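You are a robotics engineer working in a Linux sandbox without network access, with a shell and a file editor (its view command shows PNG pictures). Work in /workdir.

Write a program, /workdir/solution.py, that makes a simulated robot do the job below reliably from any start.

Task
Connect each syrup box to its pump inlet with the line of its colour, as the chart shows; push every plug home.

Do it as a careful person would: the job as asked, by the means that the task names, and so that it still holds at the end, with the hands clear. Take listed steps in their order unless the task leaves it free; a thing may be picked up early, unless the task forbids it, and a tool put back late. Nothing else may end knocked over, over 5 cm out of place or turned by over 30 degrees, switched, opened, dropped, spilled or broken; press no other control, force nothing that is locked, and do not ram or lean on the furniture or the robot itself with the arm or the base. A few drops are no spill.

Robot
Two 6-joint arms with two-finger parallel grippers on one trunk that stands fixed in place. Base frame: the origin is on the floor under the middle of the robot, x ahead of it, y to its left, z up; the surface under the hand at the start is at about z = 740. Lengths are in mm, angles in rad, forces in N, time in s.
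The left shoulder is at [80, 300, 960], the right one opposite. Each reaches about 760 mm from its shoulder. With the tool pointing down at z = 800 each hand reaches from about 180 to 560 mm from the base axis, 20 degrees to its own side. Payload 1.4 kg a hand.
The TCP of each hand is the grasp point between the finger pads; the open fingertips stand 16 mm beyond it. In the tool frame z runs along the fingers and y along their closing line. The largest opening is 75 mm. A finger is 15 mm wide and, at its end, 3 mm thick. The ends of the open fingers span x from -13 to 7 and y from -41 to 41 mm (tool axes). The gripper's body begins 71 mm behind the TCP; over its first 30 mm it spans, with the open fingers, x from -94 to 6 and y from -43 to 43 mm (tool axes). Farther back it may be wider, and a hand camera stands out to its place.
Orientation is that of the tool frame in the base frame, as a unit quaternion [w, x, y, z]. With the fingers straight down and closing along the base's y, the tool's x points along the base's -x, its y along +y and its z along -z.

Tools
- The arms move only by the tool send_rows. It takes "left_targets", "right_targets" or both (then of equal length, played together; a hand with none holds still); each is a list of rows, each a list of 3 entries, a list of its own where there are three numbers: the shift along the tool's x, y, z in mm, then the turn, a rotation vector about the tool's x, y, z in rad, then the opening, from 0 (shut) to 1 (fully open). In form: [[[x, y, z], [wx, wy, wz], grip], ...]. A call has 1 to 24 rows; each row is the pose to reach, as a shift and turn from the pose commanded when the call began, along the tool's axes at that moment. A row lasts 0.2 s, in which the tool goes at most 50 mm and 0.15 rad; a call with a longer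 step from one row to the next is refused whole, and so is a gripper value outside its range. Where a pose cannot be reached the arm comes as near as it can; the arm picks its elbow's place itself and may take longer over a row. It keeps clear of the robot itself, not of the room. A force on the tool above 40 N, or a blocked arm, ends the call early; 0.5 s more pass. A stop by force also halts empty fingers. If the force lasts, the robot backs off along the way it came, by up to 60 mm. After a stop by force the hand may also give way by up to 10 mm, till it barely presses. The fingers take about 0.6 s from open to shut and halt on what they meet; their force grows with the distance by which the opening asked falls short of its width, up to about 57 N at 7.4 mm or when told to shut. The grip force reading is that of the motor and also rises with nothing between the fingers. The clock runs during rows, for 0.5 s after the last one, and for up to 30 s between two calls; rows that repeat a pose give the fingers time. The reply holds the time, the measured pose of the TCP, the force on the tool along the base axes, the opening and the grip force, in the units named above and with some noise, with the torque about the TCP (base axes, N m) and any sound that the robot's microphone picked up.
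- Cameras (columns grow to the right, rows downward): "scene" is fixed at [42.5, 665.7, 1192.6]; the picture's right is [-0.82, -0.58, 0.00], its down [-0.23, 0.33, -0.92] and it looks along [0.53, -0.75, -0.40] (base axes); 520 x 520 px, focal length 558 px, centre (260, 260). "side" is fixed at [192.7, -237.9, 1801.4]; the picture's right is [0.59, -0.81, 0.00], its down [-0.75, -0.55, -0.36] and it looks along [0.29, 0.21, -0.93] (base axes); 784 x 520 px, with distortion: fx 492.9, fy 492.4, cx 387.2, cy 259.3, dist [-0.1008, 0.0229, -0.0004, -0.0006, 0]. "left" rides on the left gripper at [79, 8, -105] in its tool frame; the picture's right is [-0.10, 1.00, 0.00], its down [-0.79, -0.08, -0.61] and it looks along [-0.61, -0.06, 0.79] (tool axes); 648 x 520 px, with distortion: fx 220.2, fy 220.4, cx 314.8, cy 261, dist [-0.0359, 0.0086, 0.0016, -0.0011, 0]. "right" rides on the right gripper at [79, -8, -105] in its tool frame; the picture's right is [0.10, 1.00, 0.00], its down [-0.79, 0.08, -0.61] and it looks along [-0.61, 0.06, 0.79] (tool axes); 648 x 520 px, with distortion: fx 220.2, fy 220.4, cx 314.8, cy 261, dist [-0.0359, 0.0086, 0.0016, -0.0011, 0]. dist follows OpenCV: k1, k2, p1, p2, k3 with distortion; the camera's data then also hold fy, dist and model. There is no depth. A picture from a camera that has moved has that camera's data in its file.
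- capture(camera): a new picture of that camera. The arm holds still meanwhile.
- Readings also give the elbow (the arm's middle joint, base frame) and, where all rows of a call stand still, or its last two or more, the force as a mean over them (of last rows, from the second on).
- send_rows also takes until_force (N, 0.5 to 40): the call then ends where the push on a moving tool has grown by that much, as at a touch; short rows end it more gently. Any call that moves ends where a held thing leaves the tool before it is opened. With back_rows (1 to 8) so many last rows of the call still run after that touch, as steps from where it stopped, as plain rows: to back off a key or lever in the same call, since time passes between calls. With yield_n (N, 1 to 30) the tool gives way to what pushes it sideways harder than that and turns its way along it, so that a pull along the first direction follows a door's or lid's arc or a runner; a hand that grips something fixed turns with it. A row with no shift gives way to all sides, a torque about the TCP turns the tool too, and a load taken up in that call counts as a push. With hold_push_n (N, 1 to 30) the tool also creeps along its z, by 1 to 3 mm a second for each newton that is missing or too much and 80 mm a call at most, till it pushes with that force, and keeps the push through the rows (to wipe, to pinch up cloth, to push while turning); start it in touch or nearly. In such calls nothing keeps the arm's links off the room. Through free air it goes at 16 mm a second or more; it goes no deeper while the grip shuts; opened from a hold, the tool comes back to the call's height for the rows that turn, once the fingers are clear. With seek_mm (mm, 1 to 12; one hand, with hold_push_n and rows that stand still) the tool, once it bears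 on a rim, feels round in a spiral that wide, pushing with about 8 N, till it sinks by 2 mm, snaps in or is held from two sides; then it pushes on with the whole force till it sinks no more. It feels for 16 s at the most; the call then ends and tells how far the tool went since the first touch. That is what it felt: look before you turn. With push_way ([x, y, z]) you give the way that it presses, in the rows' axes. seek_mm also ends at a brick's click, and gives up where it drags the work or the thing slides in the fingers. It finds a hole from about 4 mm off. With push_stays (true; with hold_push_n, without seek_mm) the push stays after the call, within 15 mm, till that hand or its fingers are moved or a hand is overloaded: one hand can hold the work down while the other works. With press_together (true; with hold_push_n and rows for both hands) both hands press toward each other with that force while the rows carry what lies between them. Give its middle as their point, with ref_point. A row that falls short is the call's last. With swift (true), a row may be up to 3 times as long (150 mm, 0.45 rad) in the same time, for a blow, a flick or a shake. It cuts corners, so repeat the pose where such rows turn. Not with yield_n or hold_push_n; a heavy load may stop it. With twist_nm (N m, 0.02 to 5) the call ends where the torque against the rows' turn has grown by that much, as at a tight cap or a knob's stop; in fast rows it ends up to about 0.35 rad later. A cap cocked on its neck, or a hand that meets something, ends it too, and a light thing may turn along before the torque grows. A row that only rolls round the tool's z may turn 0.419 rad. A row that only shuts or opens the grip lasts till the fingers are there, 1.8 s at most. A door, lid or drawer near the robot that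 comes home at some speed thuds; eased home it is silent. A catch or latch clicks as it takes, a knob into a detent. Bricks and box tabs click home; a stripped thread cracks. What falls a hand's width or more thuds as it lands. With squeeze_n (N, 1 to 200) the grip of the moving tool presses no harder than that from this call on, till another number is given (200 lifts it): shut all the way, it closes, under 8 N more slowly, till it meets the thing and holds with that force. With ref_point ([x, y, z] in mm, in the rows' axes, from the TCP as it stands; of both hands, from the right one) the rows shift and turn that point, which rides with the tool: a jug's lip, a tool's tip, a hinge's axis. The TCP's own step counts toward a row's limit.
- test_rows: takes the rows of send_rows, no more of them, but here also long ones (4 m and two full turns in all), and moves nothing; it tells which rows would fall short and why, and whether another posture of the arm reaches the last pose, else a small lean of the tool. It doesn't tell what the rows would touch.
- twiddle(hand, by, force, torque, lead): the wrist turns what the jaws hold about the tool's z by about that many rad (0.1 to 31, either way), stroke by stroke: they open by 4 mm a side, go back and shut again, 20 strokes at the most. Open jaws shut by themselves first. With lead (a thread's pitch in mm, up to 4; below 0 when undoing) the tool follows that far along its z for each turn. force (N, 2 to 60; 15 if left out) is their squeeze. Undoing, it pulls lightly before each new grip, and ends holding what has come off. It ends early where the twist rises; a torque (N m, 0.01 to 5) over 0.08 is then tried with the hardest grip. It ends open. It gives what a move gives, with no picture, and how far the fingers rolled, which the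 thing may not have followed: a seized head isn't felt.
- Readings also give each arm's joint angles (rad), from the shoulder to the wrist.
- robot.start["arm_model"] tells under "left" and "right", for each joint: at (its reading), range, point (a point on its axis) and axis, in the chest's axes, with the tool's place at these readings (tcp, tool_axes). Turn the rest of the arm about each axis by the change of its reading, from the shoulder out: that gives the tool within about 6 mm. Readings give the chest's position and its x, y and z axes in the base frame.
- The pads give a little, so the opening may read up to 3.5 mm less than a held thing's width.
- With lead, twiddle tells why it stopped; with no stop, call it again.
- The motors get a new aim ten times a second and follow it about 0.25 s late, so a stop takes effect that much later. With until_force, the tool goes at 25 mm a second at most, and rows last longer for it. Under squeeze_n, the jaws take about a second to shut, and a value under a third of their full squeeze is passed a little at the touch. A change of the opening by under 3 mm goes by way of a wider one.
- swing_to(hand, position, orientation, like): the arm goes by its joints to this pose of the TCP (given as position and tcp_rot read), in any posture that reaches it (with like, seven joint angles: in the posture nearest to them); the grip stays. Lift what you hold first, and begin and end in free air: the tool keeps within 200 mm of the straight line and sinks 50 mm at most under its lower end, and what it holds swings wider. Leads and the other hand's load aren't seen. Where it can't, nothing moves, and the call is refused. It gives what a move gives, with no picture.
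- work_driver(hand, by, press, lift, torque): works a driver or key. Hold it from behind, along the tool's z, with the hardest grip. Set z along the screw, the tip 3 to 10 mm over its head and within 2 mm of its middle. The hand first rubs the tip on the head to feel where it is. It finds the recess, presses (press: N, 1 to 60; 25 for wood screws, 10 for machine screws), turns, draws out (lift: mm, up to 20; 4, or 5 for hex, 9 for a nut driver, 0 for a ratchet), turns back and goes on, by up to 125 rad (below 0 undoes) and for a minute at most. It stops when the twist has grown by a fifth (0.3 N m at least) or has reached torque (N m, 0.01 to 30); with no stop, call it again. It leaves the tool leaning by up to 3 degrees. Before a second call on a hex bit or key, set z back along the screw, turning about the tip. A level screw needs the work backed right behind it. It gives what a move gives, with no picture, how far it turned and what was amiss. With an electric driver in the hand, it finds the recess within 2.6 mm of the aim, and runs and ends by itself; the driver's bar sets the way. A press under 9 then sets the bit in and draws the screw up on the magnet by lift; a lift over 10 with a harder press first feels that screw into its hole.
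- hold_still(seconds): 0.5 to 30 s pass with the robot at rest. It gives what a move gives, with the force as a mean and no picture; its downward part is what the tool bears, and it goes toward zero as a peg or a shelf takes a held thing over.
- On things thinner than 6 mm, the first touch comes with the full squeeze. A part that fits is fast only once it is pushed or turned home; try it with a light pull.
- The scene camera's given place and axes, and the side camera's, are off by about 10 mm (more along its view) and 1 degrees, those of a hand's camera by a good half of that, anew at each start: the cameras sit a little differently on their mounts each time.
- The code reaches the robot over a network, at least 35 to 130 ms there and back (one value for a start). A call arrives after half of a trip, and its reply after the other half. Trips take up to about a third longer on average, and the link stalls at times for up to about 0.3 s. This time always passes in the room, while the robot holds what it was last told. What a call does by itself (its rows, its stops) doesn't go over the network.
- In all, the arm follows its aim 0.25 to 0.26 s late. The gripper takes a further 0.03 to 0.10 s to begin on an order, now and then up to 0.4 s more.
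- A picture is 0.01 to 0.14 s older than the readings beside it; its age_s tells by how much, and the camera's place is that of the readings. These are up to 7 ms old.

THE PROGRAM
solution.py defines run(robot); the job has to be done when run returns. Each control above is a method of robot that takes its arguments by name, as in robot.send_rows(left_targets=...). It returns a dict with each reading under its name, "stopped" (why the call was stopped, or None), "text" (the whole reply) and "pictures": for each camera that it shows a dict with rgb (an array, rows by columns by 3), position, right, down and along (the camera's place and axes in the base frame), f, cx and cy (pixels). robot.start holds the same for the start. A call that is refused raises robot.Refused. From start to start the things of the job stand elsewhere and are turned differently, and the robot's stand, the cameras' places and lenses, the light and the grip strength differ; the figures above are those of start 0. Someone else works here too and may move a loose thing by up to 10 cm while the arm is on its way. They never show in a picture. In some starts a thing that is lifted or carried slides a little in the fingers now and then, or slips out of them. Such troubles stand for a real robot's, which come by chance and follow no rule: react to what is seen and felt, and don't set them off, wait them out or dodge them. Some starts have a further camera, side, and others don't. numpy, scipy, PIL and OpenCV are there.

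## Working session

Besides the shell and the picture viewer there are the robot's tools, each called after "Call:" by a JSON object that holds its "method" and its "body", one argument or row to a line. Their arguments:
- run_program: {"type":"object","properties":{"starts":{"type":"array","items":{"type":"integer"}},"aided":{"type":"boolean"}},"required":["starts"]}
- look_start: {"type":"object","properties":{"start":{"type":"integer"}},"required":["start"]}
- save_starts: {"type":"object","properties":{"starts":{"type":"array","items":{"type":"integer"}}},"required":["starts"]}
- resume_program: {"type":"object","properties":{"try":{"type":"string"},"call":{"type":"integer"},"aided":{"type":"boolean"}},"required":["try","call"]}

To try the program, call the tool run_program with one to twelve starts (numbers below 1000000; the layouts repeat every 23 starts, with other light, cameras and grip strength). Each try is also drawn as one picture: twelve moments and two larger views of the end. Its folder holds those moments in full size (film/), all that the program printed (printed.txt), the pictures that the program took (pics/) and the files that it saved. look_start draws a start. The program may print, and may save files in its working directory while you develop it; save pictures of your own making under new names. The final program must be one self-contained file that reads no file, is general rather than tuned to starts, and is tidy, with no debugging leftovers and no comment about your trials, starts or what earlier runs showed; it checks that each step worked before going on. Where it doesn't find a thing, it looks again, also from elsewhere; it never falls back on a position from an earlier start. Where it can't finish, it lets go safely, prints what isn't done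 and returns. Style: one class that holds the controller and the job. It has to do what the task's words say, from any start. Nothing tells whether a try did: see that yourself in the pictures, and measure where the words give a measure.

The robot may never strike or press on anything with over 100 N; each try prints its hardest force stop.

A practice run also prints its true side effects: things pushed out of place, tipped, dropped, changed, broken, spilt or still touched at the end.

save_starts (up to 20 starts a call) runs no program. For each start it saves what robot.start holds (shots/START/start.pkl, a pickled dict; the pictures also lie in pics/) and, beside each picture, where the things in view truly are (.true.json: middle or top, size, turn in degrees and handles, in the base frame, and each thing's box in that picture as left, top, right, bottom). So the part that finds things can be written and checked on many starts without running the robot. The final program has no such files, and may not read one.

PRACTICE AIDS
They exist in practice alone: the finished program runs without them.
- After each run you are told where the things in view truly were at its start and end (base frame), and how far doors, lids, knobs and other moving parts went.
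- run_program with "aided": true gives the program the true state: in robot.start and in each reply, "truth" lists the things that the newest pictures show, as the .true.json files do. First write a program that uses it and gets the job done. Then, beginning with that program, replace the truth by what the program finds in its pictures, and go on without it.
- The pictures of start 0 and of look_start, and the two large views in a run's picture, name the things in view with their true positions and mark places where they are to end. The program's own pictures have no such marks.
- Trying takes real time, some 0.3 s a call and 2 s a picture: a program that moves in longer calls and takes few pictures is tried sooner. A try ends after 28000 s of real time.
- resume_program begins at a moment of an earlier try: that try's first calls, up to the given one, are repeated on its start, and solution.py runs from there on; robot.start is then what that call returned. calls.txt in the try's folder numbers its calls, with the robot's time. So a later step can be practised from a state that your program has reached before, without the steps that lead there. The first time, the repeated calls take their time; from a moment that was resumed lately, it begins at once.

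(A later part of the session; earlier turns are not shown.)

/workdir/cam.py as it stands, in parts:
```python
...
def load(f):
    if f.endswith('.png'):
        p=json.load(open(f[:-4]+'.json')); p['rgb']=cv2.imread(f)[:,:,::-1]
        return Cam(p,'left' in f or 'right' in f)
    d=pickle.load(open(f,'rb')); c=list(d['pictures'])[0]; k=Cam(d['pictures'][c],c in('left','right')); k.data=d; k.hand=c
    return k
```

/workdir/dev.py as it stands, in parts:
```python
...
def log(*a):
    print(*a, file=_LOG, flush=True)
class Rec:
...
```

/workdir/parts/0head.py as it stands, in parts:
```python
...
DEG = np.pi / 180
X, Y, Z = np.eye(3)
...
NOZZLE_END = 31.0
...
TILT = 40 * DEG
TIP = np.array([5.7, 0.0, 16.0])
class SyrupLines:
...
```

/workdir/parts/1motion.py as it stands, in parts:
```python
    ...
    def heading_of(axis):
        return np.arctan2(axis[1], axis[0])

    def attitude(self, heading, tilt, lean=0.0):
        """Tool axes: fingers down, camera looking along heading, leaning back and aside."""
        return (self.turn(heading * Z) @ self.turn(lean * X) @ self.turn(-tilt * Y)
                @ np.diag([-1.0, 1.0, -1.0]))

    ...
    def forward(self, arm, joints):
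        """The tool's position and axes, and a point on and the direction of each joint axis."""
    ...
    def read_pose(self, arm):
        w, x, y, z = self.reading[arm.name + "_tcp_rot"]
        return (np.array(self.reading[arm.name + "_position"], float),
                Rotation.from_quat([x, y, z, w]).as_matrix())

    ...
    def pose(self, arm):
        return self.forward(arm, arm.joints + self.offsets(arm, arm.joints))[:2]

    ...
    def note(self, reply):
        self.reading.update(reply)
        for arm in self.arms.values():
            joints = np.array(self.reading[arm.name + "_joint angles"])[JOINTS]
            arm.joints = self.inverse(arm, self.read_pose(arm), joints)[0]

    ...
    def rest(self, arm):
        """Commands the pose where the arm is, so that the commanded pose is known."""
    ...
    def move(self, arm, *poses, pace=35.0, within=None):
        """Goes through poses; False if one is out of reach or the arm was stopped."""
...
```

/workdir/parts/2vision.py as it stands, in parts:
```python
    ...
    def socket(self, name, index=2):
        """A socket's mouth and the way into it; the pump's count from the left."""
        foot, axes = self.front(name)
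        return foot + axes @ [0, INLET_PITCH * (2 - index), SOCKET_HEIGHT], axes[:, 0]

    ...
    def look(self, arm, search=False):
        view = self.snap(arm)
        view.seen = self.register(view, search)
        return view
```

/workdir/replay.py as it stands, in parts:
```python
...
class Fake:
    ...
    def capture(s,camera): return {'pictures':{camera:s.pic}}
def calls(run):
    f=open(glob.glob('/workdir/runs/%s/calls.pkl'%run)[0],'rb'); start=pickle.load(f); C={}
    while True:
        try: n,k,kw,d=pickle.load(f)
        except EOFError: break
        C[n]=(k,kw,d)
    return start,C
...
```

```bash
cd /workdir && cat parts/2vision.py
```

```text
    # ---------------------------------------------------------------- pictures

    def snap(self, arm):
        """A new picture from a hand camera, turned upright, with its colour maps."""
        picture = self.robot.capture(camera=arm.name)["pictures"][arm.name]
        rgb = np.asarray(picture["rgb"])[::-1, ::-1].astype(np.float32)
        size = np.array(rgb.shape[1::-1])
        view = Record(
            arm=arm, joints=arm.joints, opening=self.reading[arm.name + "_opening"], rgb=rgb,
            size=size, focal=np.array([picture["f"], picture.get("fy", picture["f"])]),
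            centre=size - 1 - np.array([picture["cx"], picture["cy"]]),
            lens=np.array(picture.get("dist", np.zeros(5))) * [1, 1, -1, -1, 1],
            maps=self.colour_maps(rgb))
        self.place_camera(view)
        view.hand = self.hand_mask(view)
        return view

    @staticmethod
    def colour_maps(rgb):
        """How well each pixel fits each colour, from 0 to 1."""
        def above(excess, blur):
            return np.clip(excess / blur + 0.5, 0, 1)

        smooth = cv2.GaussianBlur(rgb, (0, 0), 0.6)
        hue, saturation, value = cv2.split(cv2.cvtColor(smooth, cv2.COLOR_RGB2HSV))
        maps = {}
        for colour, (middle, tolerance, least) in COLOURS.items():
            if colour == "orange":  # towards the hue of cardboard it has to be purer
                least = np.clip(least + 0.06 * (hue - 25), least, 0.8)
            maps[colour] = (above(tolerance - np.abs((hue - middle + 180) % 360 - 180), 3)
                            * above(saturation - least, 0.1) * above(value - 30, 15))
        near = np.ones((9, 9))
        grey = maps["grey"] = smooth.min(axis=2)
        maps["white"] = above(0.38 - saturation, 0.12)
        maps["bright"] = above(grey / (cv2.dilate(grey, near) + 1) - 0.7, 0.3)
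        maps["dark"] = above(0.68 - value / (cv2.dilate(value, near) + 1), 0.3)
        return maps

    def place_camera(self, view):
        arm = view.arm
        mount = self.state[arm.slot][7:]
        position, turn, view.pivots, view.hinges = self.forward(
            arm, view.joints + self.offsets(arm, view.joints))
        view.tool = position, turn
        view.eye = position + turn @ (arm.camera[0] + mount[:3])
        view.axes = turn @ self.turn(mount[3:]) @ arm.camera[1]

    @staticmethod
    def project(view, points):
        """Pixels of points; those out of sight fall outside the picture."""
        local = (points - view.eye) @ view.axes
        depth = np.maximum(local[..., 2], 0.4 * np.hypot(local[..., 0], local[..., 1]) + 1e-6)
        x, y = local[..., 0] / depth, local[..., 1] / depth
        k1, k2, p1, p2, k3 = view.lens
        r = x * x + y * y
        gain = 1 + r * (k1 + r * (k2 + r * k3))
        bent = np.stack([x * gain + 2 * p1 * x * y + p2 * (r + 2 * x * x),
                         y * gain + 2 * p2 * x * y + p1 * (r + 2 * y * y)], -1)
        return bent * view.focal + view.centre

    @staticmethod
    def rays(view, pixels):
        bent = (np.reshape(pixels, (-1, 1, 2)) - view.centre) / view.focal
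        flat = cv2.undistortPoints(bent, np.eye(3), view.lens).reshape(-1, 2)
        return np.c_[flat, np.ones(len(flat))] @ view.axes.T

    def on_level(self, view, pixels, height):
        rays = self.rays(view, pixels)
        return view.eye + rays * (height - view.eye[2]) / np.minimum(rays[:, 2:], -1e-3)

    @staticmethod
    def sample(image, pixels, outside=0.0):
        shape = pixels.shape[:-1]
        values = cv2.remap(image, pixels.reshape(shape[0], -1, 2).astype(np.float32), None,
                           cv2.INTER_LINEAR, borderValue=(outside,) * 3)
        return values.reshape(shape + image.shape[2:])

    @staticmethod
    def finger_outline(opening, side):
        """A finger's outer edge, its end and its inner front edge, in the tool frame."""
        lines = ([(5.7, 2.8, 15), (5.7, 7.55, -11.5), (5.7, 20.4, -42)],
                 [(5.2, 0.4, 16), (5.2, 1.4, 16)],
                 [(-16.1, 0.2, 5), (-50.4, 2.2, -35)])
        return [(np.array(line) + Y * opening / 2) * [1, side, 1] for line in lines]

    def hand_mask(self, view):
        """The pixels that the camera's own gripper covers."""
        mask = np.zeros(view.rgb.shape[:2], np.float32)
        parts = [np.array(list(itertools.product((-90, 8), (-46, 46), (-62, -190))), float)]
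        for side in (1, -1):
            root = np.array([(8, 31, -62), (8, 31, -78), (8, 2, -62), (-90, 2, -71),
                             (-90, 28, -71), (5.7, 0, 16), (-8, 0, 13), (5.7, 7.5, -11.5)])
            root = (root + Y * view.opening / 2) * [1, side, 1]
            outer, end, inner = self.finger_outline(view.opening, side)
            parts += [root, np.vstack([outer[:2], end, inner])]
        for part in parts:
            pixels = self.project(view, view.tool[0] + part @ view.tool[1].T)
            cv2.fillConvexPoly(mask, cv2.convexHull(np.rint(pixels).astype(np.int32)), 1.0)
        return cv2.dilate(mask, np.ones((5, 5)))

    def in_sight(self, view, points):
        return self.sample(view.hand, self.project(view, points), 1.0) < 0.5

    def find_edges(self, view, inside, points, along, outward, reach):
        """Looks across a model outline for the place where the map called inside ends.

        Gives the pixels found, the outline's normals in the picture, and which are sure.
        """
        pixels = self.project(view, points)
        normals = self.unit((self.project(view, points + 0.1 * along) - pixels)[:, ::-1] * [1, -1])
        out = self.project(view, points + 0.1 * outward) - pixels
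        normals *= np.sign(np.sum(out * normals, axis=1, keepdims=True))
        steps = np.arange(-reach - 2, reach + 2.01, 0.5)
        across = pixels[:, None] + steps[:, None] * normals[:, None]
        rgb, member = self.sample(view.rgb, across), self.sample(view.maps[inside], across)
        slope = np.linalg.norm(rgb[:, 4:] + rgb[:, 3:-1] - rgb[:, 1:-3] - rgb[:, :-4], axis=2) / 2
        before, middle, after = slope[:, 1:-3], slope[:, 2:-2], slope[:, 3:-1]
        drop = (member[:, :-8] - member[:, 8:]) * (middle >= np.maximum(before, after))
        score = drop * np.sqrt(middle) * np.exp(-0.5 * (steps[4:-4] / reach) ** 2)
        best = np.arange(len(points)), score.argmax(axis=1)
        bend = np.minimum(before - 2 * middle + after, -1e-6)[best]
        shift = steps[4:-4][best[1]] + 0.25 * np.clip((before - after)[best] / bend, -1, 1)
        found = pixels + shift[:, None] * normals
        framed = np.all((found > 3) & (found < view.size - 4), axis=1)
        return found, normals, framed & (drop[best] > 0.4) & (middle[best] > 7)

    def misfit(self, view, points, found, normals):
        """Distances from found edges in pixels, and their change with the points' places."""
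        probes = self.project(view, points + 0.01 * np.array([0 * X, X, Y, Z])[:, None])
        distances = np.sum((probes - found) * normals, axis=2)
        return distances[0], (distances[1:] - distances[0]).T / 0.01

    # ------------------------------------------------------------- calibration

    def front(self, name):
        """The foot of a front's middle, and its axes: x leads into the box or pump."""
        x, y, heading = self.state[self.slots[name]]
        return np.array([x, y, TABLE]), self.turn(heading * Z)

    def socket(self, name, index=2):
        """A socket's mouth and the way into it; the pump's count from the left."""
        foot, axes = self.front(name)
        return foot + axes @ [0, INLET_PITCH * (2 - index), SOCKET_HEIGHT], axes[:, 0]

    @staticmethod
    def front_outline(name):
        """Rings and label of a front in its own axes: (map, points, outward directions)."""
        angles = np.arange(24) * np.pi / 12
        spokes = np.c_[0 * angles, np.cos(angles), np.sin(angles)]
        if name == "pump":
            rings = [12 * spokes + [0, INLET_PITCH * i, SOCKET_HEIGHT] for i in range(-2, 3)]
            return [("bright", np.vstack(rings), np.vstack([spokes] * 5))]
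        label = np.vstack([np.linspace((0, -50, 128.3), (0, 50, 128.3), 20),
                           np.linspace((0, -50, 90.4), (0, 50, 90.4), 20),
                           np.linspace((0, 54.3, 95), (0, 54.3, 124), 8),
                           np.linspace((0, -54.3, 95), (0, -54.3, 124), 8)])
        return [("white", 14.4 * spokes + SOCKET_HEIGHT * Z, spokes),
                (name, label, np.repeat([Z, -Z, Y, -Y], [20, 20, 8, 8], axis=0))]

    def match_front(self, view, name, reach):
        foot, axes = self.front(name)
        rows, expected = [np.zeros((0, 7))], 0
        for inside, local, outward in self.front_outline(name):
            points = foot + local @ axes.T
            shown = self.in_sight(view, points) & (np.linalg.norm(points - view.eye, axis=1) < 750)
            shown &= self.unit(points - view.eye) @ axes[:, 0] > 0.25
            if shown.any():
                found, normals, sure = self.find_edges(
                    view, inside, points, np.cross(outward, X) @ axes.T, outward @ axes.T, reach)
                rows.append(np.c_[local, found, normals][sure & shown])
                expected += shown.sum()
        return Record(name=name, rows=np.vstack(rows), expected=expected)

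    def match_fingers(self, view, reach):
        position, turn = view.tool
        rows = []
        for side in (1, -1):
            lines = self.finger_outline(view.opening, side)
            for line, outward, count in zip(lines, (side * Y, Z, -side * Y), (14, 3, 14)):
                for a, b in zip(line, line[1:]):
                    local = np.linspace(a, b, count)
                    found, normals, sure = self.find_edges(
                        view, "dark", position + local @ turn.T, turn @ self.unit(b - a),
                        turn @ outward, reach)
                    rows.append(np.c_[local, found, normals][sure])
        return Record(name="fingers", rows=np.vstack(rows), expected=90)

    def equations(self, view, match):
        """A match's misfit and its change with the calibration and the joints' slack."""
        origin, axes = view.tool if match.name == "fingers" else self.front(match.name)
        points = origin + match.rows[:, :3] @ axes.T
        misfit, rates = self.misfit(view, points, match.rows[:, 3:5], match.rows[:, 5:])
        table = np.zeros((len(points), len(self.state) + 6))
        own = table[:, view.arm.slot]
        own[:, 7:10] = -rates @ view.tool[1]
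        own[:, 10:] = np.cross(rates, points - view.eye) @ view.tool[1]
        if match.name != "fingers":
            for j in range(6):
                own[:, j] = np.cross(rates, points - view.pivots[j]) @ view.hinges[j]
            own[:, 6] = own[:, 1] * self.reach_of(view.arm, view.joints)
            table[:, -6:] = own[:, :6]
            table[:, self.slots[match.name]] = np.c_[rates[:, :2],
                                                     np.cross(points - origin, rates)[:, 2]]
        return misfit, table

    def adjust(self, view, rounds):
        """One robust Kalman update of the calibration from a picture.

        Each round is a function that matches the model anew and the misfit to allow in it.
        Gives the names of the matches that fit in the end, and of those that do not.
        """
        arm, count = view.arm, len(self.state)
        prior = np.r_[self.state, np.zeros(6)]
        stiffness = np.zeros((count + 6, count + 6))
        stiffness[:count, :count] = np.linalg.inv(self.spread)
        stiffness[count:, count:] = np.diag(np.array([2.5, 1.5, 2, 4, 4, 4]) ** -2 * 1e6)
        for matcher, allowed in rounds:
            matches = [match for match in matcher() if match.expected]
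            for _ in range(2):
                now = np.r_[self.state, arm.slack]
                normal, pull = stiffness.copy(), stiffness @ (prior - now)
                for match in matches:
                    match.misfit, table = self.equations(view, match)
                    weighted = table.T / (1 + (match.misfit / allowed) ** 2) ** 2 / 0.4 ** 2
                    normal += weighted @ table
                    pull -= weighted @ match.misfit
                now += np.linalg.solve(normal, pull)
                self.state, arm.slack = now[:count], now[count:]
                self.place_camera(view)
        self.spread = np.linalg.inv(normal)[:count, :count]
        good = {m.name for m in matches if np.sum(np.abs(m.misfit) < 0.5) > 0.5 * m.expected}
        return good, {m.name for m in matches} - good

    def calibrate_mount(self, view):
        """Finds how the camera sits on its gripper from the open fingers in its picture."""
        saved = self.state.copy(), self.spread
        outlines = [self.finger_outline(view.opening, side) for side in (1, -1)]
        inner, outer = [], []
        for side, (edge, end, front) in zip((1, -1), outlines):
            for line, outward in ((edge[:2], side * Y), (edge[1:], side * Y), (front, -side * Y)):
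                inner += list(np.linspace(*line, 8) - 1.5 * outward)
                outer += list(np.linspace(*line, 8) + 2.5 * outward)
        shifts = np.array(list(itertools.product(np.arange(-18, 18.1, 1.5), repeat=3)))
        shade = np.log(view.rgb.max(axis=2) + 10)
        dark, light = (self.sample(shade, self.project(
            view, view.tool[0] + (np.array(points) - shifts[:, None]) @ view.tool[1].T))
            for points in (inner, outer))
        self.state[view.arm.slot][7:10] += shifts[np.clip(light - dark, -0.5, 0.5).sum(1).argmax()]
        self.place_camera(view)
        good, _ = self.adjust(view, [(lambda r=r: [self.match_fingers(view, r)], r / 2)
                                     for r in (4, 3, 2)])
        if not good:
            self.state, self.spread = saved
        self.place_camera(view)
        view.hand = self.hand_mask(view)
        return bool(good)

    def find_rings(self, view):
        """Pixels of the sockets seen from above: {front: [(index, pixel), ...]}."""
        grey = np.log(view.maps["grey"] + 10)
        pit = cv2.GaussianBlur(grey, (0, 0), 3.0) - cv2.GaussianBlur(grey, (0, 0), 1.2)
        peaks = (pit == cv2.dilate(pit, np.ones((7, 7)))) & (pit > 0.08) & (view.hand == 0)
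        pixels = np.argwhere(peaks)[:, ::-1].astype(float)
        centres = self.on_level(view, pixels, TABLE + SOCKET_HEIGHT)
        spokes = self.front_outline("pump")[0][2][:24]

        def around(image, offsets):
            return self.sample(image, self.project(view, centres[:, None] + offsets))

        ring = np.percentile(around(grey, 8.5 * spokes), 15, axis=1)
        beyond = np.percentile(around(grey, 18.5 * spokes), 70, axis=1)
        ringed = (ring > beyond + 0.2) & (ring > self.sample(grey, pixels) + 0.15)
        ringed &= np.linalg.norm(centres - view.eye, axis=1) < 750
        label = np.array(list(itertools.product([0], range(-40, 41, 10), range(48, 82, 4))))
        rings = {}
        for colour in COLOURS:
            share = around(view.maps[colour], label).mean(axis=1) * ringed
            if share.max() > 0.3:
                rings[colour] = [(2, pixels[share.argmax()])]
        others = np.flatnonzero(ringed)
        for first, last in itertools.permutations(others, 2):
            span = centres[first] - centres[last]
            if abs(span[1] / (4 * INLET_PITCH) - 1) < 0.25 and abs(span[0]) < 80:
                row = np.linspace(centres[first], centres[last], 5)
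                gaps = np.linalg.norm(row[:, None] - centres[others], axis=2)
                if gaps.min(axis=1).max() < 8:
                    rings["pump"] = list(enumerate(pixels[others[gaps.argmin(axis=1)]]))
        return rings

    def loosen(self, name, shift, turn):
        """Allows for a front having moved by about that much."""
        self.spread = self.spread.copy()
        self.spread[self.slots[name], self.slots[name]] += np.diag([shift, shift, turn]) ** 2

    def register(self, view, search=False):
        """Fits the calibration to the fronts in a picture; gives those that were seen.

        With search, fronts that are new or have moved are looked for in all the picture.
        """
        rings = self.find_rings(view) if search else {}
        names = self.found | set(rings)
        saved = self.state, self.spread, view.arm.slack
        while True:
            self.state, self.spread, view.arm.slack = saved[0].copy(), *saved[1:]
            self.place_camera(view)
            anchors = [self.anchor(view, name, rings[name]) for name in rings if name in names]
            rounds = [(lambda: anchors, 100.0)] * (2 if anchors else 0)
            rounds += [(lambda r=r: [self.match_front(view, name, r) for name in sorted(names)],
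                        r / 2) for r in (6, 4, 2.5, 1.5)]
            good, bad = self.adjust(view, rounds)
            if not bad:
                self.found |= good
                return good
            names -= bad

    def anchor(self, view, name, rings):
        """A match of a front's ring centres; the front is put there if it was far off."""
        pixels = np.array([pixel for _, pixel in rings])
        place = self.on_level(view, pixels, TABLE + SOCKET_HEIGHT).mean(axis=0)
        doubt = 500 * np.sqrt(np.trace(self.spread[view.arm.slot, view.arm.slot][:6, :6]))
        if name not in self.found or np.linalg.norm(place - self.socket(name)[0]) > 4 + doubt:
            self.state[self.slots[name]] = place[0], place[1], 0.0
            self.loosen(name, 50, 0.2)
        rows = [[0, INLET_PITCH * (2 - index), SOCKET_HEIGHT, *pixel, *normal]
                for index, pixel in rings for normal in np.eye(2)]
        return Record(name=name, rows=np.array(rows), expected=len(rows))

    def look(self, arm, search=False):
        view = self.snap(arm)
        view.seen = self.register(view, search)
        return view
```

```bash
cd /workdir && cat parts/3plugs.py dev.py e1.py replay.py mk.sh mont.py
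```

```text
    # ------------------------------------------------------------------- plugs

    def barrel_outline(self, view, centre, axis):
        """Points of a barrel's silhouette, with the directions along and out of it."""
        sight = view.eye - centre
        ahead = sight @ axis
        up = self.unit(sight - ahead * axis)
        aside = np.cross(axis, up)
        graze = np.arccos(min(BARREL_RADIUS / max(sight @ up, 1e-6), 1.0))
        angles = (np.arange(40) - 19.5) * np.pi / 20
        spokes = np.outer(np.cos(angles), up) + np.outer(np.sin(angles), aside)
        facing = np.abs(angles) < graze
        rows = []
        for end in (1, -1):
            lid_shown = end * ahead > BARREL_END
            for spoke in spokes[facing != lid_shown]:
                rows.append([end * BARREL_END * axis + BARREL_RADIUS * spoke,
                             np.cross(axis, spoke), spoke + end * axis])
        for side in (1, -1):
            spoke = np.cos(graze) * up + side * np.sin(graze) * aside
            for along in np.linspace(2 - BARREL_END, BARREL_END - 2, 9):
                rows.append([along * axis + BARREL_RADIUS * spoke, axis, spoke])
        points, along, outward = np.transpose(rows, (1, 0, 2))
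        return centre + points, along, outward

    def barrel_shown(self, view, centre, axis, points):
        """Which outline points neither the fingers nor the plug's thin ends cover."""
        position, turn = view.tool
        free = self.in_sight(view, points) | ((points - position) @ turn[:, 0] > TIP[0] + 1)
        rays = self.unit(points - view.eye)
        toward = np.sign((view.eye - centre) @ axis)
        for along in (17, 21, 25, 29):
            spot = centre + toward * along * axis - view.eye
            free &= np.linalg.norm(np.cross(rays, spot), axis=1) > 6.2
        return free

    def fit_plug(self, view, colour, centre, axis, doubt):
        """Fits a plug's barrel to a picture, from a guess.

        doubt tells how far the guess may be off: along the axis, aside and upward,
        then in heading and in pitch. The result's fit is the share of the outline seen.
        """
        aside = self.unit(np.cross(Z, axis))
        frame = np.array([axis, aside, np.cross(axis, aside)])
        change, stiffness = np.zeros(5), np.diag(np.array(doubt, float) ** -2)
        plug = Record(colour=colour, centre=centre, axis=axis)
        for reach in (6, 5, 4, 3, 2, 1.5, 1.5):
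            points, along, outward = self.barrel_outline(view, plug.centre, plug.axis)
            found, normals, sure = self.find_edges(view, colour, points, along, outward, reach)
            shown = self.barrel_shown(view, plug.centre, plug.axis, points)
            misfit, rates = self.misfit(view, points, found, normals)
            rates = rates @ frame.T
            table = np.c_[rates, rates[:, 1:] * ((points - plug.centre) @ plug.axis)[:, None]]
            table[:, 3:] -= rates[:, :1] * ((points - plug.centre) @ frame[1:].T)
            weighted = table.T * (sure & shown) / (1 + (2 * misfit / reach) ** 2) ** 2 / 0.4 ** 2
            change -= np.linalg.solve(weighted @ table + stiffness,
                                      weighted @ misfit + stiffness @ change)
            plug.centre = centre + change[:3] @ frame
            plug.axis = self.unit(axis + change[3:] @ frame[1:])
        plug.fit = np.sum(sure & shown & (np.abs(misfit) < 0.7)) / max(shown.sum(), 20)
        return plug



# ======================= development harness =======================
import pickle, time, traceback
np.set_printoptions(precision=2, suppress=True, linewidth=220)
_LOG = open("log.txt", "w")
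def log(*a):
    print(*a, file=_LOG, flush=True)
class Rec:
    def __init__(s, robot):
        s.r = robot; s.start = robot.start; s.Refused = robot.Refused; s.n = 0; s.truth = robot.start.get("truth"); s.job = None
        s.f = open("calls.pkl", "wb"); pickle.dump(robot.start, s.f)
    def __getattr__(s, k):
        fn = getattr(s.r, k)
        def g(**kw):
            try: r = fn(**kw)
            except s.Refused as e:
                log("REFUSED", k, e); raise
            s.n += 1
            if r.get("truth"): s.truth = r["truth"]
            if r.get("stopped"): log("#%d STOPPED" % s.n, r["stopped"])
            for line in r["text"].split("\n"):
                if not line.startswith(("clock", "left_", "right_", "chest", "taken", "left joints", "right joints", "truth")): log("#%d   ~" % s.n, line[:200])
            d = {a: b for a, b in r.items() if a not in ("pictures", "text", "left", "right", "scene", "side")}
            if k == "capture":
                p = dict(r["pictures"][kw["camera"]]); p["rgb"] = cv2.imencode(".png", p["rgb"])[1]; d["pic"] = p
                d["job"] = pickle.dumps({a: b for a, b in vars(s.job).items() if a not in ("robot", "views", "ground") and not callable(b)})
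            pickle.dump((s.n, k, kw, d), s.f); s.f.flush()
            return r
        return g
def survey(j):
    for arm in j.arms.values():
        j.rest(arm)
        log('rest',(arm.aim-arm.joints)*1000)
    for arm in j.arms.values():
        j.move(arm,(np.array([300,arm.side*230,1010.]),j.attitude(-arm.side*10*DEG,15*DEG)))
    for arm in j.arms.values():
        v=j.snap(arm); log('mount',j.calibrate_mount(v),j.state[arm.slot][7:]); log(j.register(v,True))
    for arm in j.arms.values():
        for x,y,z,hd,t,l in [(340,300,930,-50,30,0),(340,200,920,45,25,0),(380,220,860,0,40,0),(300,230,1010,-10,15,0)]:
            j.move(arm,(np.array([x,arm.side*y,z*1.]),j.attitude(arm.side*hd*DEG,t*DEG,arm.side*l*DEG)))
            if z<1000: v=j.look(arm,z>900); log(j.robot.n,v.seen,j.state[arm.slot]*([57.3]*7+[1]*3+[57.3]*3),arm.slack*1000)
    log(j.state[26:].reshape(6,3)*[1,1,57.3])
def run(robot):
    r=Rec(robot); j=r.job=SyrupLines(r)
    survey(j)
    arm=j.arms['left']
    od=j.drive
    def drive(arm,way,pace=35.):
        ok=od(arm,way,pace); log('  #%d'%r.n,'err',j.read_pose(arm)[0]-j.forward(arm,way[-1])[0],((arm.joints-way[-1])*1000).round(1),((arm.aim-arm.joints)*1000).round(1)); return ok
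    j.drive=drive
    for d in [(0,0,0),(30,0,-20),(31,2,-21),(31,0,-19),(33,1,-19)]:
        log(d); j.move(arm,(np.array([420,290,830.])+d,j.attitude(0,TILT)),within=0.4)
    c=np.array([445,273,749.]); a=j.level(89*DEG)
    j.grip(arm,34)
    def gp(c,a,up):
        R=j.attitude(j.heading_of(a),TILT); return (np.r_[c[:2],TABLE+up]-5*a-R@TIP,R)
    for up in (80,30,12):
        j.move(arm,gp(c,a,up),within=1.0,pace=25)
        v=j.look(arm); p=j.fit_plug(v,'green',np.r_[c[:2],749],j.level(j.heading_of(a)),[8,8,1.5,.2,.03]); c,a=p.centre,p.axis
        log(r.n,up,v.seen,vars(p),arm.slack*1000)
    for up in (4,2,0,-2):
        j.move(arm,gp(c,a,up),pace=5); P,R=j.pose(arm); log(up,P+R@TIP,j.reading['left_force'])
    log(j.grip(arm,0),j.reading['left_grip_force'])
    def held():
        v=j.look(arm); P,R=v.tool; p=j.fit_plug(v,'green',P+R@hc,R@ha,[4,1,3,.03,.1]); log(r.n,'held',(p.centre-P)@R,p.axis@R,p.fit,v.seen,j.reading['left_opening'],p.centre,p.axis,[t for t in r.truth if t['name']=='green plug'])
    P,R=j.pose(arm); hc,ha=(c-P)@R,a@R; log(hc,ha)
    held()
    j.move(arm,gp(c,a,50),pace=15); held()
    j.move(arm,gp(np.array([450,290,0]),X,45),pace=15); held()
    r.capture(camera='side')
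import pickle, numpy as np, cv2, glob, types, sys
np.set_printoptions(precision=2, suppress=True, linewidth=220)
from mont import mont
def source(): return ''.join(open(f).read() for f in sorted(glob.glob('/workdir/parts/*.py')))
S=types.ModuleType('S'); S.log=print; exec(compile(source(),'src','exec'),S.__dict__)
class Fake:
    class Refused(Exception): pass
    n=0
    def capture(s,camera): return {'pictures':{camera:s.pic}}
def calls(run):
    f=open(glob.glob('/workdir/runs/%s/calls.pkl'%run)[0],'rb'); start=pickle.load(f); C={}
    while True:
        try: n,k,kw,d=pickle.load(f)
        except EOFError: break
        C[n]=(k,kw,d)
    return start,C
def at(start,C,n,job=None):
    k,kw,d=C[n]; st=pickle.loads(d['job'])
    if job is None:
        r=Fake(); r.start=start; job=S.SyrupLines(r); vars(job).update(st)
    else:
        job.reading=st['reading']
        for h in job.arms: job.arms[h].joints=st['arms'][h].joints
    p=dict(d['pic']); p['rgb']=cv2.imdecode(p['rgb'],1); job.robot.pic=p; job.robot.truth=d.get('truth')
    return job,job.arms[kw['camera']]
def pic(C,n):
    k,kw,d=C[n]; im=cv2.imdecode(d['pic']['rgb'],1)[:,:,::-1]
    return (im[::-1,::-1] if kw['camera'] in('left','right') else im).copy()
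def caps(C): return [n for n in C if C[n][0]=='capture']
def show(v,*sets,sc=2,crop=None,mask=False):
    im=cv2.resize(v.rgb[:,:,::-1].astype('u1'),None,fx=sc,fy=sc,interpolation=cv2.INTER_CUBIC)
    if mask: im[cv2.Canny(cv2.resize((v.hand*255).astype('u1'),None,fx=sc,fy=sc),50,100)>0]=(0,255,0)
    for pts,col in zip(sets,[(255,0,255),(255,255,0),(0,255,255)]):
        pts=np.array(pts)
        if len(pts)==0: continue
        if pts.shape[-1]==3: pts=S.SyrupLines.project(v,pts)
        for q in pts: cv2.circle(im,tuple((((q+.5)*sc-.5)*16).astype(int)),12,col,-1,cv2.LINE_AA,4)
    if crop: im=im[crop[1]*sc:crop[3]*sc,crop[0]*sc:crop[2]*sc].copy()
    return im
def fronts(job): return np.vstack([job.front(n)[0]+o[1]@job.front(n)[1].T for n in job.found for o in job.front_outline(n)])
if __name__=='__main__':
    start,C=calls(sys.argv[1]); cs=caps(C); a,b=int(sys.argv[2]),int(sys.argv[3]); cs=[n for n in cs if a<=n<=b]
    crop=len(sys.argv)>4
    mont([pic(C,n)[170:400,200:460].copy() if crop else pic(C,n) for n in cs],'tmp/a.jpg',4 if len(cs)>6 or crop else 3,(1.5 if crop else 0.65 if len(cs)>6 else 0.8),lab=['%d %s'%(n,C[n][1]['camera']) for n in cs])
#!/bin/bash
cd /workdir; cat parts/*.py dev.py $1 > solution.py; python3 -m py_compile solution.py
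import cv2, numpy as np, sys
def mont(files,out,cols,scale=1.0,rot=False,lab=None):
    ims=[]
    for i,f in enumerate(files):
        im=cv2.imread(f) if isinstance(f,str) else f
        if rot: im=im[::-1,::-1].copy()
        im=cv2.resize(im,None,fx=scale,fy=scale,interpolation=cv2.INTER_AREA if scale<1 else cv2.INTER_CUBIC)
        t=lab[i] if lab else (f[-32:] if isinstance(f,str) else str(i))
        cv2.putText(im,t,(3,14),0,0.45,(0,0,0),3);cv2.putText(im,t,(3,14),0,0.45,(0,255,255),1)
        ims.append(im)
    h=max(i.shape[0] for i in ims);w=max(i.shape[1] for i in ims)
    rows=(len(ims)+cols-1)//cols
    M=np.zeros((rows*h,cols*w,3),np.uint8)
    for k,i in enumerate(ims): M[k//cols*h:k//cols*h+i.shape[0],k%cols*w:k%cols*w+i.shape[1]]=i
    cv2.imwrite(out,M)
if __name__=='__main__':
    mont(sys.argv[5:],sys.argv[1],int(sys.argv[2]),float(sys.argv[3]),sys.argv[4]=='r')
```

View /workdir/start0/pics/000_side.png

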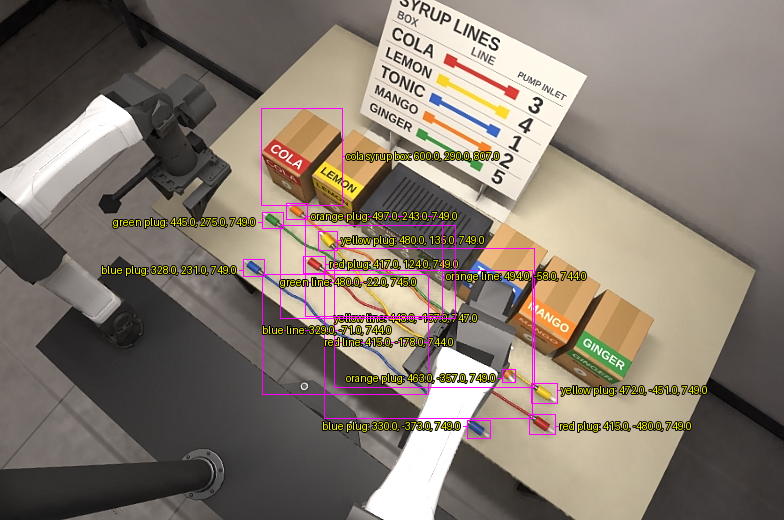

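```bash
cd /workdir && python3 replay.py '004*' 60 90 && tail -30 runs/004_start0/log.txt | cut -c1-400; tail -12 runs/004_start0/calls.txt
```

```text
  #60 err [-0.77 -0.26  1.13] [ 0.6 -2.1 -1.4  6.2 -1.5  0.3] [  3.8 -22.6 -12.    6.4  20.6  14. ]
  #61 err [ 1.93 -1.26 -1.47] [  1.9   1.2   3.3 -14.2   0.3   1.9] [ 2.5 18.   3.4 -4.7 20.3 12.4]
62 80 {'yellow', 'red'} {'colour': 'green', 'centre': array([442.47, 275.96, 746.5 ]), 'axis': array([ 0.01,  1.  , -0.03]), 'fit': np.float64(0.8958333333333334)} [-3.17  0.16 -2.01 -6.09 -1.71  2.77]
  #63 err [-1.47  0.68  0.78] [-1.3 -1.  -1.3  9.4 -1.5 -0.2] [ -0.1  19.    4.7 -14.1  21.8 -12.5]
  #64 err [ 1.33 -0.62  0.18] [ 1.4  1.8 -3.9 -0.8  2.   0.7] [  2.4  17.2   8.5 -13.3  19.8 -13.5]
  #65 err [-0.87  0.58 -0.62] [-1.8 -2.   5.7 -4.7 -2.  -3.7] [  1.7 -20.6   4.3  11.1 -15.9  -8.8]
  #66 err [-1.87  0.08 -1.32] [ 2.   1.7  4.7 -0.4  2.2 -1.4] [  0.3  15.5 -16.7  13.   17.6  15.4]
  #67 err [ 3.53 -1.12  3.08] [  0.5  -1.9 -12.    5.6   0.3   5.2] [  1.2 -18.7  -4.7   7.  -16.2  10.2]
  #68 err [ 4.43 -1.42  1.78] [ -0.1   0.3 -11.1  -2.4  -1.2   2.7] [  1.8  15.2  15.4 -10.9 -14.8 -11.5]
  #69 err [-1.97  0.88 -1.32] [-1.2  1.7  3.9  1.2 -0.9 -1.7] [ 2.9 13.8 11.6 11.9 18.5 -9.8]
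70 30 {'red'} {'colour': 'green', 'centre': array([442.63, 280.45, 745.25]), 'axis': array([0.02, 1.  , 0.04]), 'fit': np.float64(0.5625)} [-0.22 -0.08 -1.63 -6.63  0.27  0.23]
  #71 err [-0.18 -3.52  1.61] [ 9.2 -1.2 -5.  10.5 -0.3  8.2] [ -8.   16.4  16.6 -21.4  20.3 -18. ]
  #72 err [ 0.72 -0.82  0.01] [ 1.1 -2.1  2.7 -6.9 -1.  -2.2] [ -9.1  18.5  13.9 -14.5  21.  -15.8]
  #73 err [0.22 0.08 0.31] [ 0.1 -1.5  1.5 -1.9  1.2  0.1] [-9.2 21.5 -6.2 13.8 19.2 10.1]
74 12 {'red'} {'colour': 'green', 'centre': array([443.22, 280.34, 746.39]), 'axis': array([0.06, 1.  , 0.08]), 'fit': np.float64(0.3333333333333333)} [ 2.48  0.29 -2.11 -4.09  0.51 -1.23]
  #75 err [-0.84  1.11 -0.61] [-3.1 -0.2  3.  -1.7 -1.9 -3.3] [ -6.1  21.8  10.9 -12.8  21.1 -12.5]
4 [442.04 276.44 743.01] [-1.1, 0.1, 1.3]
  #76 err [ 2.26 -0.99  0.69] [  0.4  -3.5   1.4 -10.3  -1.2  -1.6] [-0.  25.  -7.6 -4.2 20.4 11.7]
2 [445.39 274.3  742.25] [-2.3, 1.5, 1.5]
  #77 err [ 0.56 -0.59  0.78] [ 0.7 -1.8 -1.1  0.5 -0.9 -0.6] [-0.4 23.3 -5.8 13.3 20.1 10.7]
0 [443.53 274.75 740.39] [-1.5, 0.3, 2.7]
  #78 err [1.46 0.31 2.57] [-1.2 -6.5 -0.6  1.2  1.4  2.4] [ -8.   28.   14.5 -15.7  17.8   7.7]
-2 [444.51 275.67 740.17] [1.0, -2.1, 5.5]
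16.6 56.8
[-1.74  0.65 13.74] [-0.81 -0.    0.58]
80 held [ 2.25 -0.01  7.64] [-0.74  0.    0.67] 0.5 {'red'} 16.6 [442.39 273.8  749.13] [ 0.05  1.   -0.04] [{'name': 'green plug', 'centre': [446.0, 275.0, 749.0], 'size': [18.0, 18.0, 58.0], 'yaw': 1.0, 'tilt': 90, 'foot_top_z': [739.0, 760.0]}, {'name': 'green plug', 'centre': [512.0, -319.0, 749.0], 'size': [18.0, 18.0, 58.0], 'yaw': -174.0, 'tilt': 90, 'foot_top_z': [739.0, 759.0]}]
  #81 err [-4.99  0.88 -4.67] [ 1.9  8.8  9.   2.4  1.6 -1. ] [ -1.5 -27.4 -15.2  11.4 -17.8 -14.7]
82 held [-1.4  -0.93 12.97] [-0.82  0.01  0.57] 0.3076923076923077 {'red'} 16.6 [439.16 280.8  790.23] [0.04 0.99 0.1 ] [{'name': 'green plug', 'centre': [442.0, 277.0, 792.0], 'size': [18.0, 18.0, 58.0], 'yaw': 3.0, 'tilt': 91, 'foot_top_z': [781.0, 802.0]}, {'name': 'green plug', 'centre': [510.0, -316.0, 749.0], 'size': [18.0, 18.0, 58.0], 'yaw': -179.0, 'tilt': 90, 'foot_top_z': [737.0, 761.0]
  #83 err [-3.47  0.28 -4.67] [ 1.3  9.3  4.7  0.6  7.3 13.1] [-10.5 -27.9   9.2 -15.  -23.6 -28.8]
84 held [ 2.35 -1.22 15.96] [-0.57 -0.    0.82] 0.5428571428571428 {'yellow', 'red'} 16.6 [441.05 288.59 781.32] [ 0.96  0.   -0.29] [{'name': 'green plug', 'centre': [441.0, 290.0, 788.0], 'size': [18.0, 18.0, 58.0], 'yaw': -93.0, 'tilt': 89, 'foot_top_z': [778.0, 799.0]}, {'name': 'green plug', 'centre': [507.0, -245.0, 749.0], 'size': [18.0, 18.0, 58.0], 'yaw': -170.0, 'tilt': 90, 'foot_top_z':
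74 87.0 s capture
75 88.5 s send_rows
76 89.8 s send_rows
77 91.0 s send_rows
78 92.2 s send_rows
79 93.4 s send_rows
80 93.4 s capture
81 95.5 s send_rows
82 95.6 s capture
83 99.5 s send_rows
84 99.5 s capture
85 99.7 s capture
```

View /workdir/tmp/a.jpg

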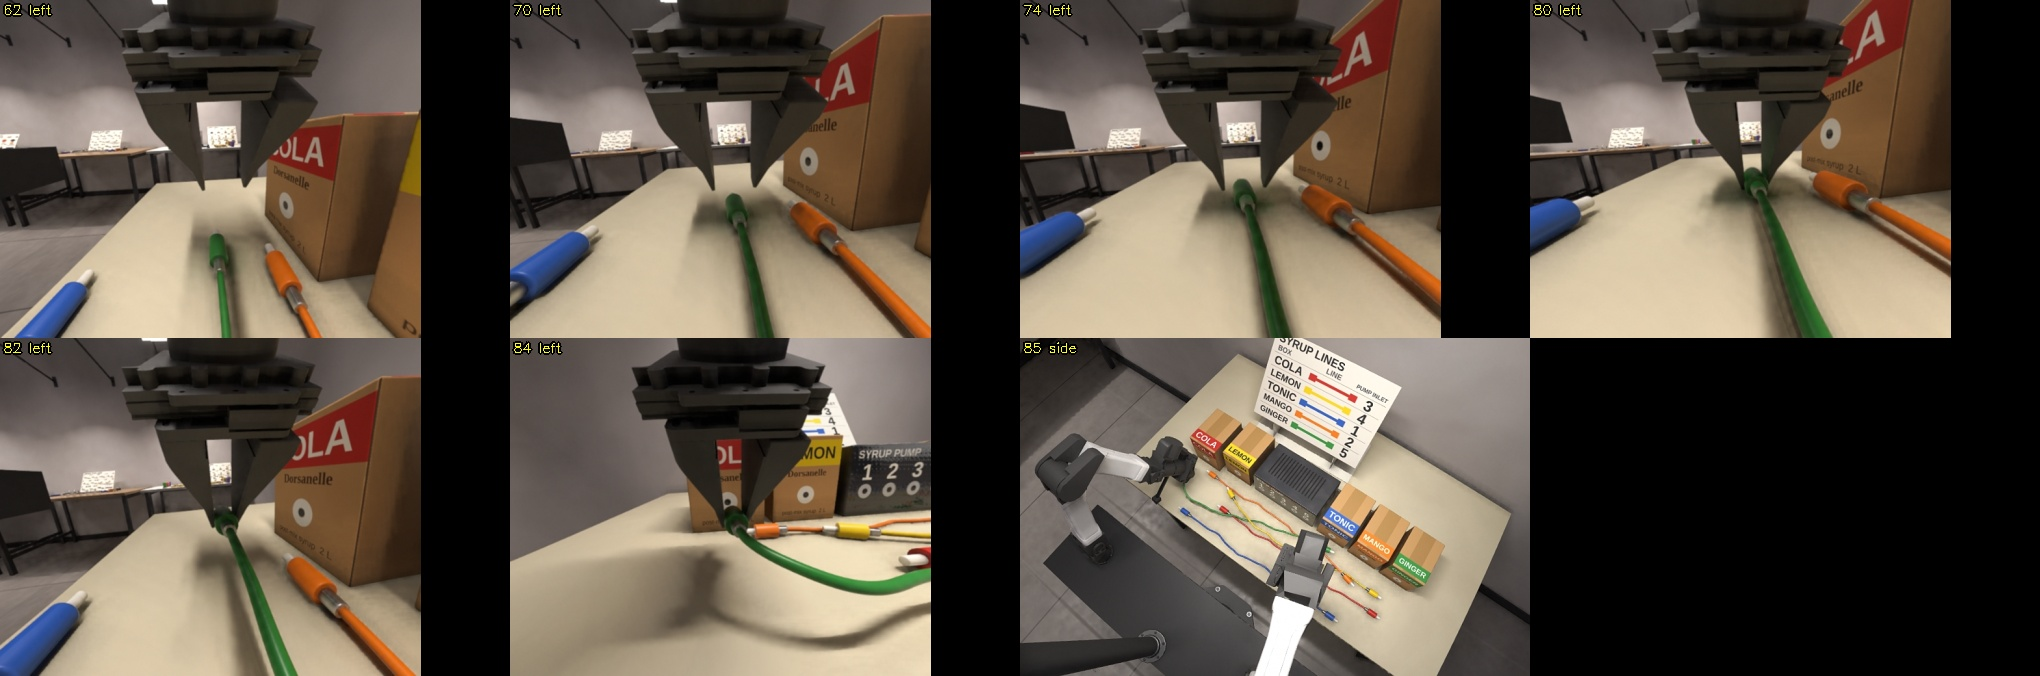

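```bash
cd /workdir && cat >> dev.py <<'EOF'
def restore(robot, run, n):
    import glob
    f = open(glob.glob('/workdir/runs/%s/calls.pkl' % run)[0], 'rb'); start = pickle.load(f)
    while True:
        m, k, kw, d = pickle.load(f)
        if m == n: break
    r = Rec(robot); r.start = start; r.n = n
    r.f = open("calls.pkl", "wb"); pickle.dump(start, r.f)
    j = r.job = SyrupLines(r); vars(j).update(pickle.loads(d['job']))
    return r, j
def tr(r, name):
    return [(t['centre'], t.get('yaw'), t.get('tilt')) for t in (r.truth or []) if t['name'].startswith(name)]
EOF
cat > e2.py <<'EOF'
def run(robot):
    r,j=restore(robot,'004*',84)
    arm=j.arms['left']
    od=j.drive
    def drive(arm,way,pace=35.):
        ok=od(arm,way,pace); log('  #%d'%r.n,'err',j.read_pose(arm)[0]-j.forward(arm,way[-1])[0],((arm.joints-way[-1])*1000).round(1),((arm.aim-arm.joints)*1000).round(1),j.reading['left_force']); return ok
    j.drive=drive
    R0=j.attitude(0,TILT)
    hc=TIP+np.array([0.5,0,9])@R0; ha=X@R0
    def goal(gap):
        m,a=j.socket('red'); R=j.attitude(j.heading_of(a),TILT)
        return (m-a*(gap+NOZZLE_END)-R@hc,R)
    def state(tag):
        v=j.look(arm); P,R=j.pose(arm); m,a=j.socket('red')
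        log(r.n,tag,'tip-mouth',P+R@(hc+NOZZLE_END*ha)-m,'axis',R@ha,a,v.seen,'truth',tr(r,'green plug')[0],tr(r,'cola'),j.reading['left_force'],j.reading['left_opening'])
    j.move(arm,goal(25),pace=10); state('25')
    j.move(arm,goal(10),pace=5); state('10')
    j.move(arm,goal(3),pace=5); state('3')
    P,R=j.forward(arm,arm.aim)[:2]
    rep=r.send_rows(left_targets=[[[0,0,0],[0,0,0],0]]*24,hold_push_n=20,seek_mm=4,push_way=list(map(float,ha)))
    j.note(rep); log(rep['text'])
    state('pushed'); r.capture(camera='side')
    rep=r.hold_still(seconds=1); j.note(rep); state('held')
    rep=r.send_rows(left_targets=[[[0,0,0],[0,0,0],0.4]]*2); j.note(rep); state('opened')
    j.rest(arm); arm.opening=30
    P,R=j.pose(arm); j.move(arm,(P+[-15,0,25],R),pace=10); state('back')
    j.move(arm,(P+[-30,-40,40],j.attitude(50*DEG,30*DEG)),pace=10); state('back')
EOF
./mk.sh e2.py
```

```text
(no output)
```

Call:
{"method": "resume_program", "body": {
  "try": "004_start0",
  "call": 84,
  "aided": true
}}

```text
start 0: the program ran to its end; ended at 123 s after 18 calls; force stops 0; side effects: none; picture: runs/005_start0/film.png
truly, at the start (base frame, mm): red line middle [415.0, -178.0, 744.0]; red plug middle [417.0, 124.0, 749.0], turned 179.0 degrees; red plug middle [415.0, -480.0, 749.0], turned 0.0 degrees; yellow line middle [448.0, -157.0, 747.0]; yellow plug middle [480.0, 135.0, 749.0], turned -13.0 degrees; yellow plug middle [472.0, -451.0, 749.0], turned -180.0 degrees; blue line middle [329.0, -71.0, 744.0]; blue plug middle [328.0, 231.0, 749.0], turned 8.0 degrees; blue plug middle [330.0, -373.0, 749.0], turned 3.0 degrees; orange line middle [494.0, -58.0, 744.0]; orange plug middle [497.0, 243.0, 749.0], turned 2.0 degrees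; orange plug middle [463.0, -357.0, 749.0], turned -26.0 degrees; green line middle [480.0, -22.0, 745.0]; green plug middle [445.0, 275.0, 749.0], turned -1.0 degrees; green plug middle [512.0, -319.0, 749.0], turned -174.0 degrees; cola syrup box middle [600.0, 290.0, 807.0], turned -90.0 degrees
truly, at the end (base frame, mm): red line middle [415.0, -178.0, 744.0]; red plug middle [415.0, 124.0, 749.0], turned 176.0 degrees; red plug middle [415.0, -480.0, 749.0], turned 0.0 degrees; yellow line middle [449.0, -153.0, 746.0]; yellow plug middle [477.0, 142.0, 749.0], turned -24.0 degrees; yellow plug middle [472.0, -451.0, 749.0], turned -180.0 degrees; blue line middle [329.0, -71.0, 744.0]; blue plug middle [328.0, 231.0, 749.0], turned 8.0 degrees; blue plug middle [330.0, -373.0, 749.0], turned 3.0 degrees; orange line middle [493.0, -58.0, 744.0]; orange plug middle [497.0, 244.0, 749.0], turned 175.0 degrees; orange plug middle [462.0, -357.0, 749.0], turned -22.0 degrees; green line middle [448.0, 46.0, 747.0]; green plug middle [514.0, 300.0, 749.0], turned -57.0 degrees; green plug middle [511.0, -242.0, 749.0], turned -165.0 degrees; cola syrup box middle [621.0, 290.0, 807.0], turned -90.0 degrees
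```

```bash
cd /workdir && cat runs/005_start0/log.txt | cut -c1-330; python3 replay.py '005*' 60 190
```

```text
  #85 err [-3.72  0.49 -3.78] [ 2.1  4.8  7.4 -0.6  4.4 -9.7] [ -1.8  16.7 -13.5 -13.9  14.7  -6. ] [-1.2, 0.2, 1.1]
86 25 tip-mouth [-30.68   0.37  -4.32] axis [ 1.   -0.   -0.01] [1.   0.01 0.  ] {'red', 'yellow'} truth ([461.0, 290.0, 781.0], -92.0, 90) [([600.0, 290.0, 807.0], -90.0, 0)] [-1.2, 0.2, 1.1] 16.7
  #87 err [-4.82  1.87 -3.82] [-4.9  2.1  7.2  7.5 -4.1 -7.7] [ -4.4  19.4 -13.4   6.3 -12.1  17.8] [-2.3, 0.4, 1.0]
88 10 tip-mouth [-14.99   0.16  -4.38] axis [ 1.    0.   -0.02] [1.   0.01 0.  ] {'red', 'yellow'} truth ([477.0, 290.0, 781.0], -93.0, 89) [([600.0, 290.0, 807.0], -90.0, 0)] [-2.3, 0.4, 1.0] 16.7
  #89 err [-4.51  0.58 -4.2 ] [-2.6  3.7  8.3  2.6 -5.  -4.1] [ -6.7  17.9 -14.5  11.2 -11.2  14.1] [-3.0, -0.6, 0.9]
90 3 tip-mouth [-7.63  0.1  -4.83] axis [ 1.    0.01 -0.01] [1.   0.01 0.  ] {'red', 'yellow'} truth ([484.0, 290.0, 780.0], -92.0, 90) [([600.0, 290.0, 807.0], -90.0, 0)] [-3.0, -0.6, 0.9] 16.7
#91 STOPPED stopped in row 24 (left hand): it sank and bears again, or is held from two sides; the commanded pose is now the measured one
#91   ~ the left tool went since the first touch: [17.8, 0.0, -3.9]
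#91   ~ stopped in row 24 (left hand): it sank and bears again, or is held from two sides; the commanded pose is now the measured one
clock: 113.8
left_position: [510.4, 290.9, 785.8]
left_tcp_rot: [0.333, -0.016, 0.943, 0.002]
left_force: [-5.3, -1.0, 3.9]
left_mean force: [-10.74, -0.58, 6.09]
left_wrist_torque: [0.19, -0.84, 0.06]
left_opening: 16.7
left_grip_force: 57.1
left_joint angles: [0.028, 0.56, 0.0, 2.063, -0.159, 1.6, 0.049]
left_elbow: [219.8, 295.0, 1182.6]
right_position: [297.6, -228.7, 1017.4]
right_tcp_rot: [0.136, -0.108, 0.984, 0.026]
right_force: [0.2, 0.7, 0.1]
right_mean force: [0.06, 0.32, -0.37]
right_wrist_torque: [0.01, -0.02, 0.0]
right_opening: 75.1
right_grip_force: 0.0
right_joint angles: [0.278, -0.169, 0.0, 1.819, 1.215, 1.566, 0.059]
right_elbow: [35.1, -306.7, 1220.2]
left joints allow a turn about the tool's z of: [2.094, -2.094]
the left tool went since the first touch: [17.8, 0.0, -3.9]
chest position: [-0.2, -0.1, 959.9]
chest axes: [[1.0, -0.0001, 0.0003], [0.0001, 1.0, 0.0001], [-0.0003, -0.0001, 1.0]]
stopped in row 24 (left hand): it sank and bears again, or is held from two sides; the commanded pose is now the measured one
92 pushed tip-mouth [ 21.46   0.21 -10.67] axis [ 1.    0.01 -0.04] [1.   0.01 0.  ] {'yellow'} truth ([513.0, 290.0, 775.0], -102.0, 88) [([621.0, 290.0, 807.0], -90.0, 0)] [-5.3, -1.0, 3.9] 16.7
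95 held tip-mouth [ 21.45   0.26 -10.63] axis [ 1.    0.01 -0.04] [1.   0.01 0.  ] {'yellow'} truth ([513.0, 290.0, 775.0], -102.0, 88) [([621.0, 290.0, 807.0], -90.0, 0)] [-3.5, -0.2, 4.0] 16.7
97 opened tip-mouth [ 21.35  -3.12 -10.38] axis [ 1.    0.   -0.04] [1.   0.01 0.  ] {'yellow'} truth ([514.0, 300.0, 749.0], -57.0, 90) [([621.0, 290.0, 807.0], -90.0, 0)] [-2.3, -2.2, 3.0] 30.0
  #99 err [-1.77  0.33 -3.83] [ 0.1  7.3  5.  -5.8  1.7 -0.4] [  0.2 -26.    8.9  19.6  17.5  10.5] [2.5, 0.1, -1.0]
100 back tip-mouth [ 3.68 -1.97  9.59] axis [ 1.    0.   -0.05] [1.   0.01 0.  ] {'yellow'} truth ([514.0, 300.0, 749.0], -57.0, 90) [([621.0, 290.0, 807.0], -90.0, 0)] [2.5, 0.1, -1.0] 30.5
  #101 err [-4.1   3.11 -2.57] [ -5.1  -4.2  16.9  -6.6  -1.8 -13.3] [  5.4  25.7 -23.1  20.4  21.   23.4] [-3.7, 1.5, 0.2]
102 back tip-mouth [-26.02 -12.37  23.03] axis [ 0.63  0.75 -0.18] [1.   0.01 0.  ] {'yellow'} truth ([514.0, 300.0, 749.0], -57.0, 90) [([621.0, 290.0, 807.0], -90.0, 0)] [-3.7, 1.5, 0.2] 30.5
```

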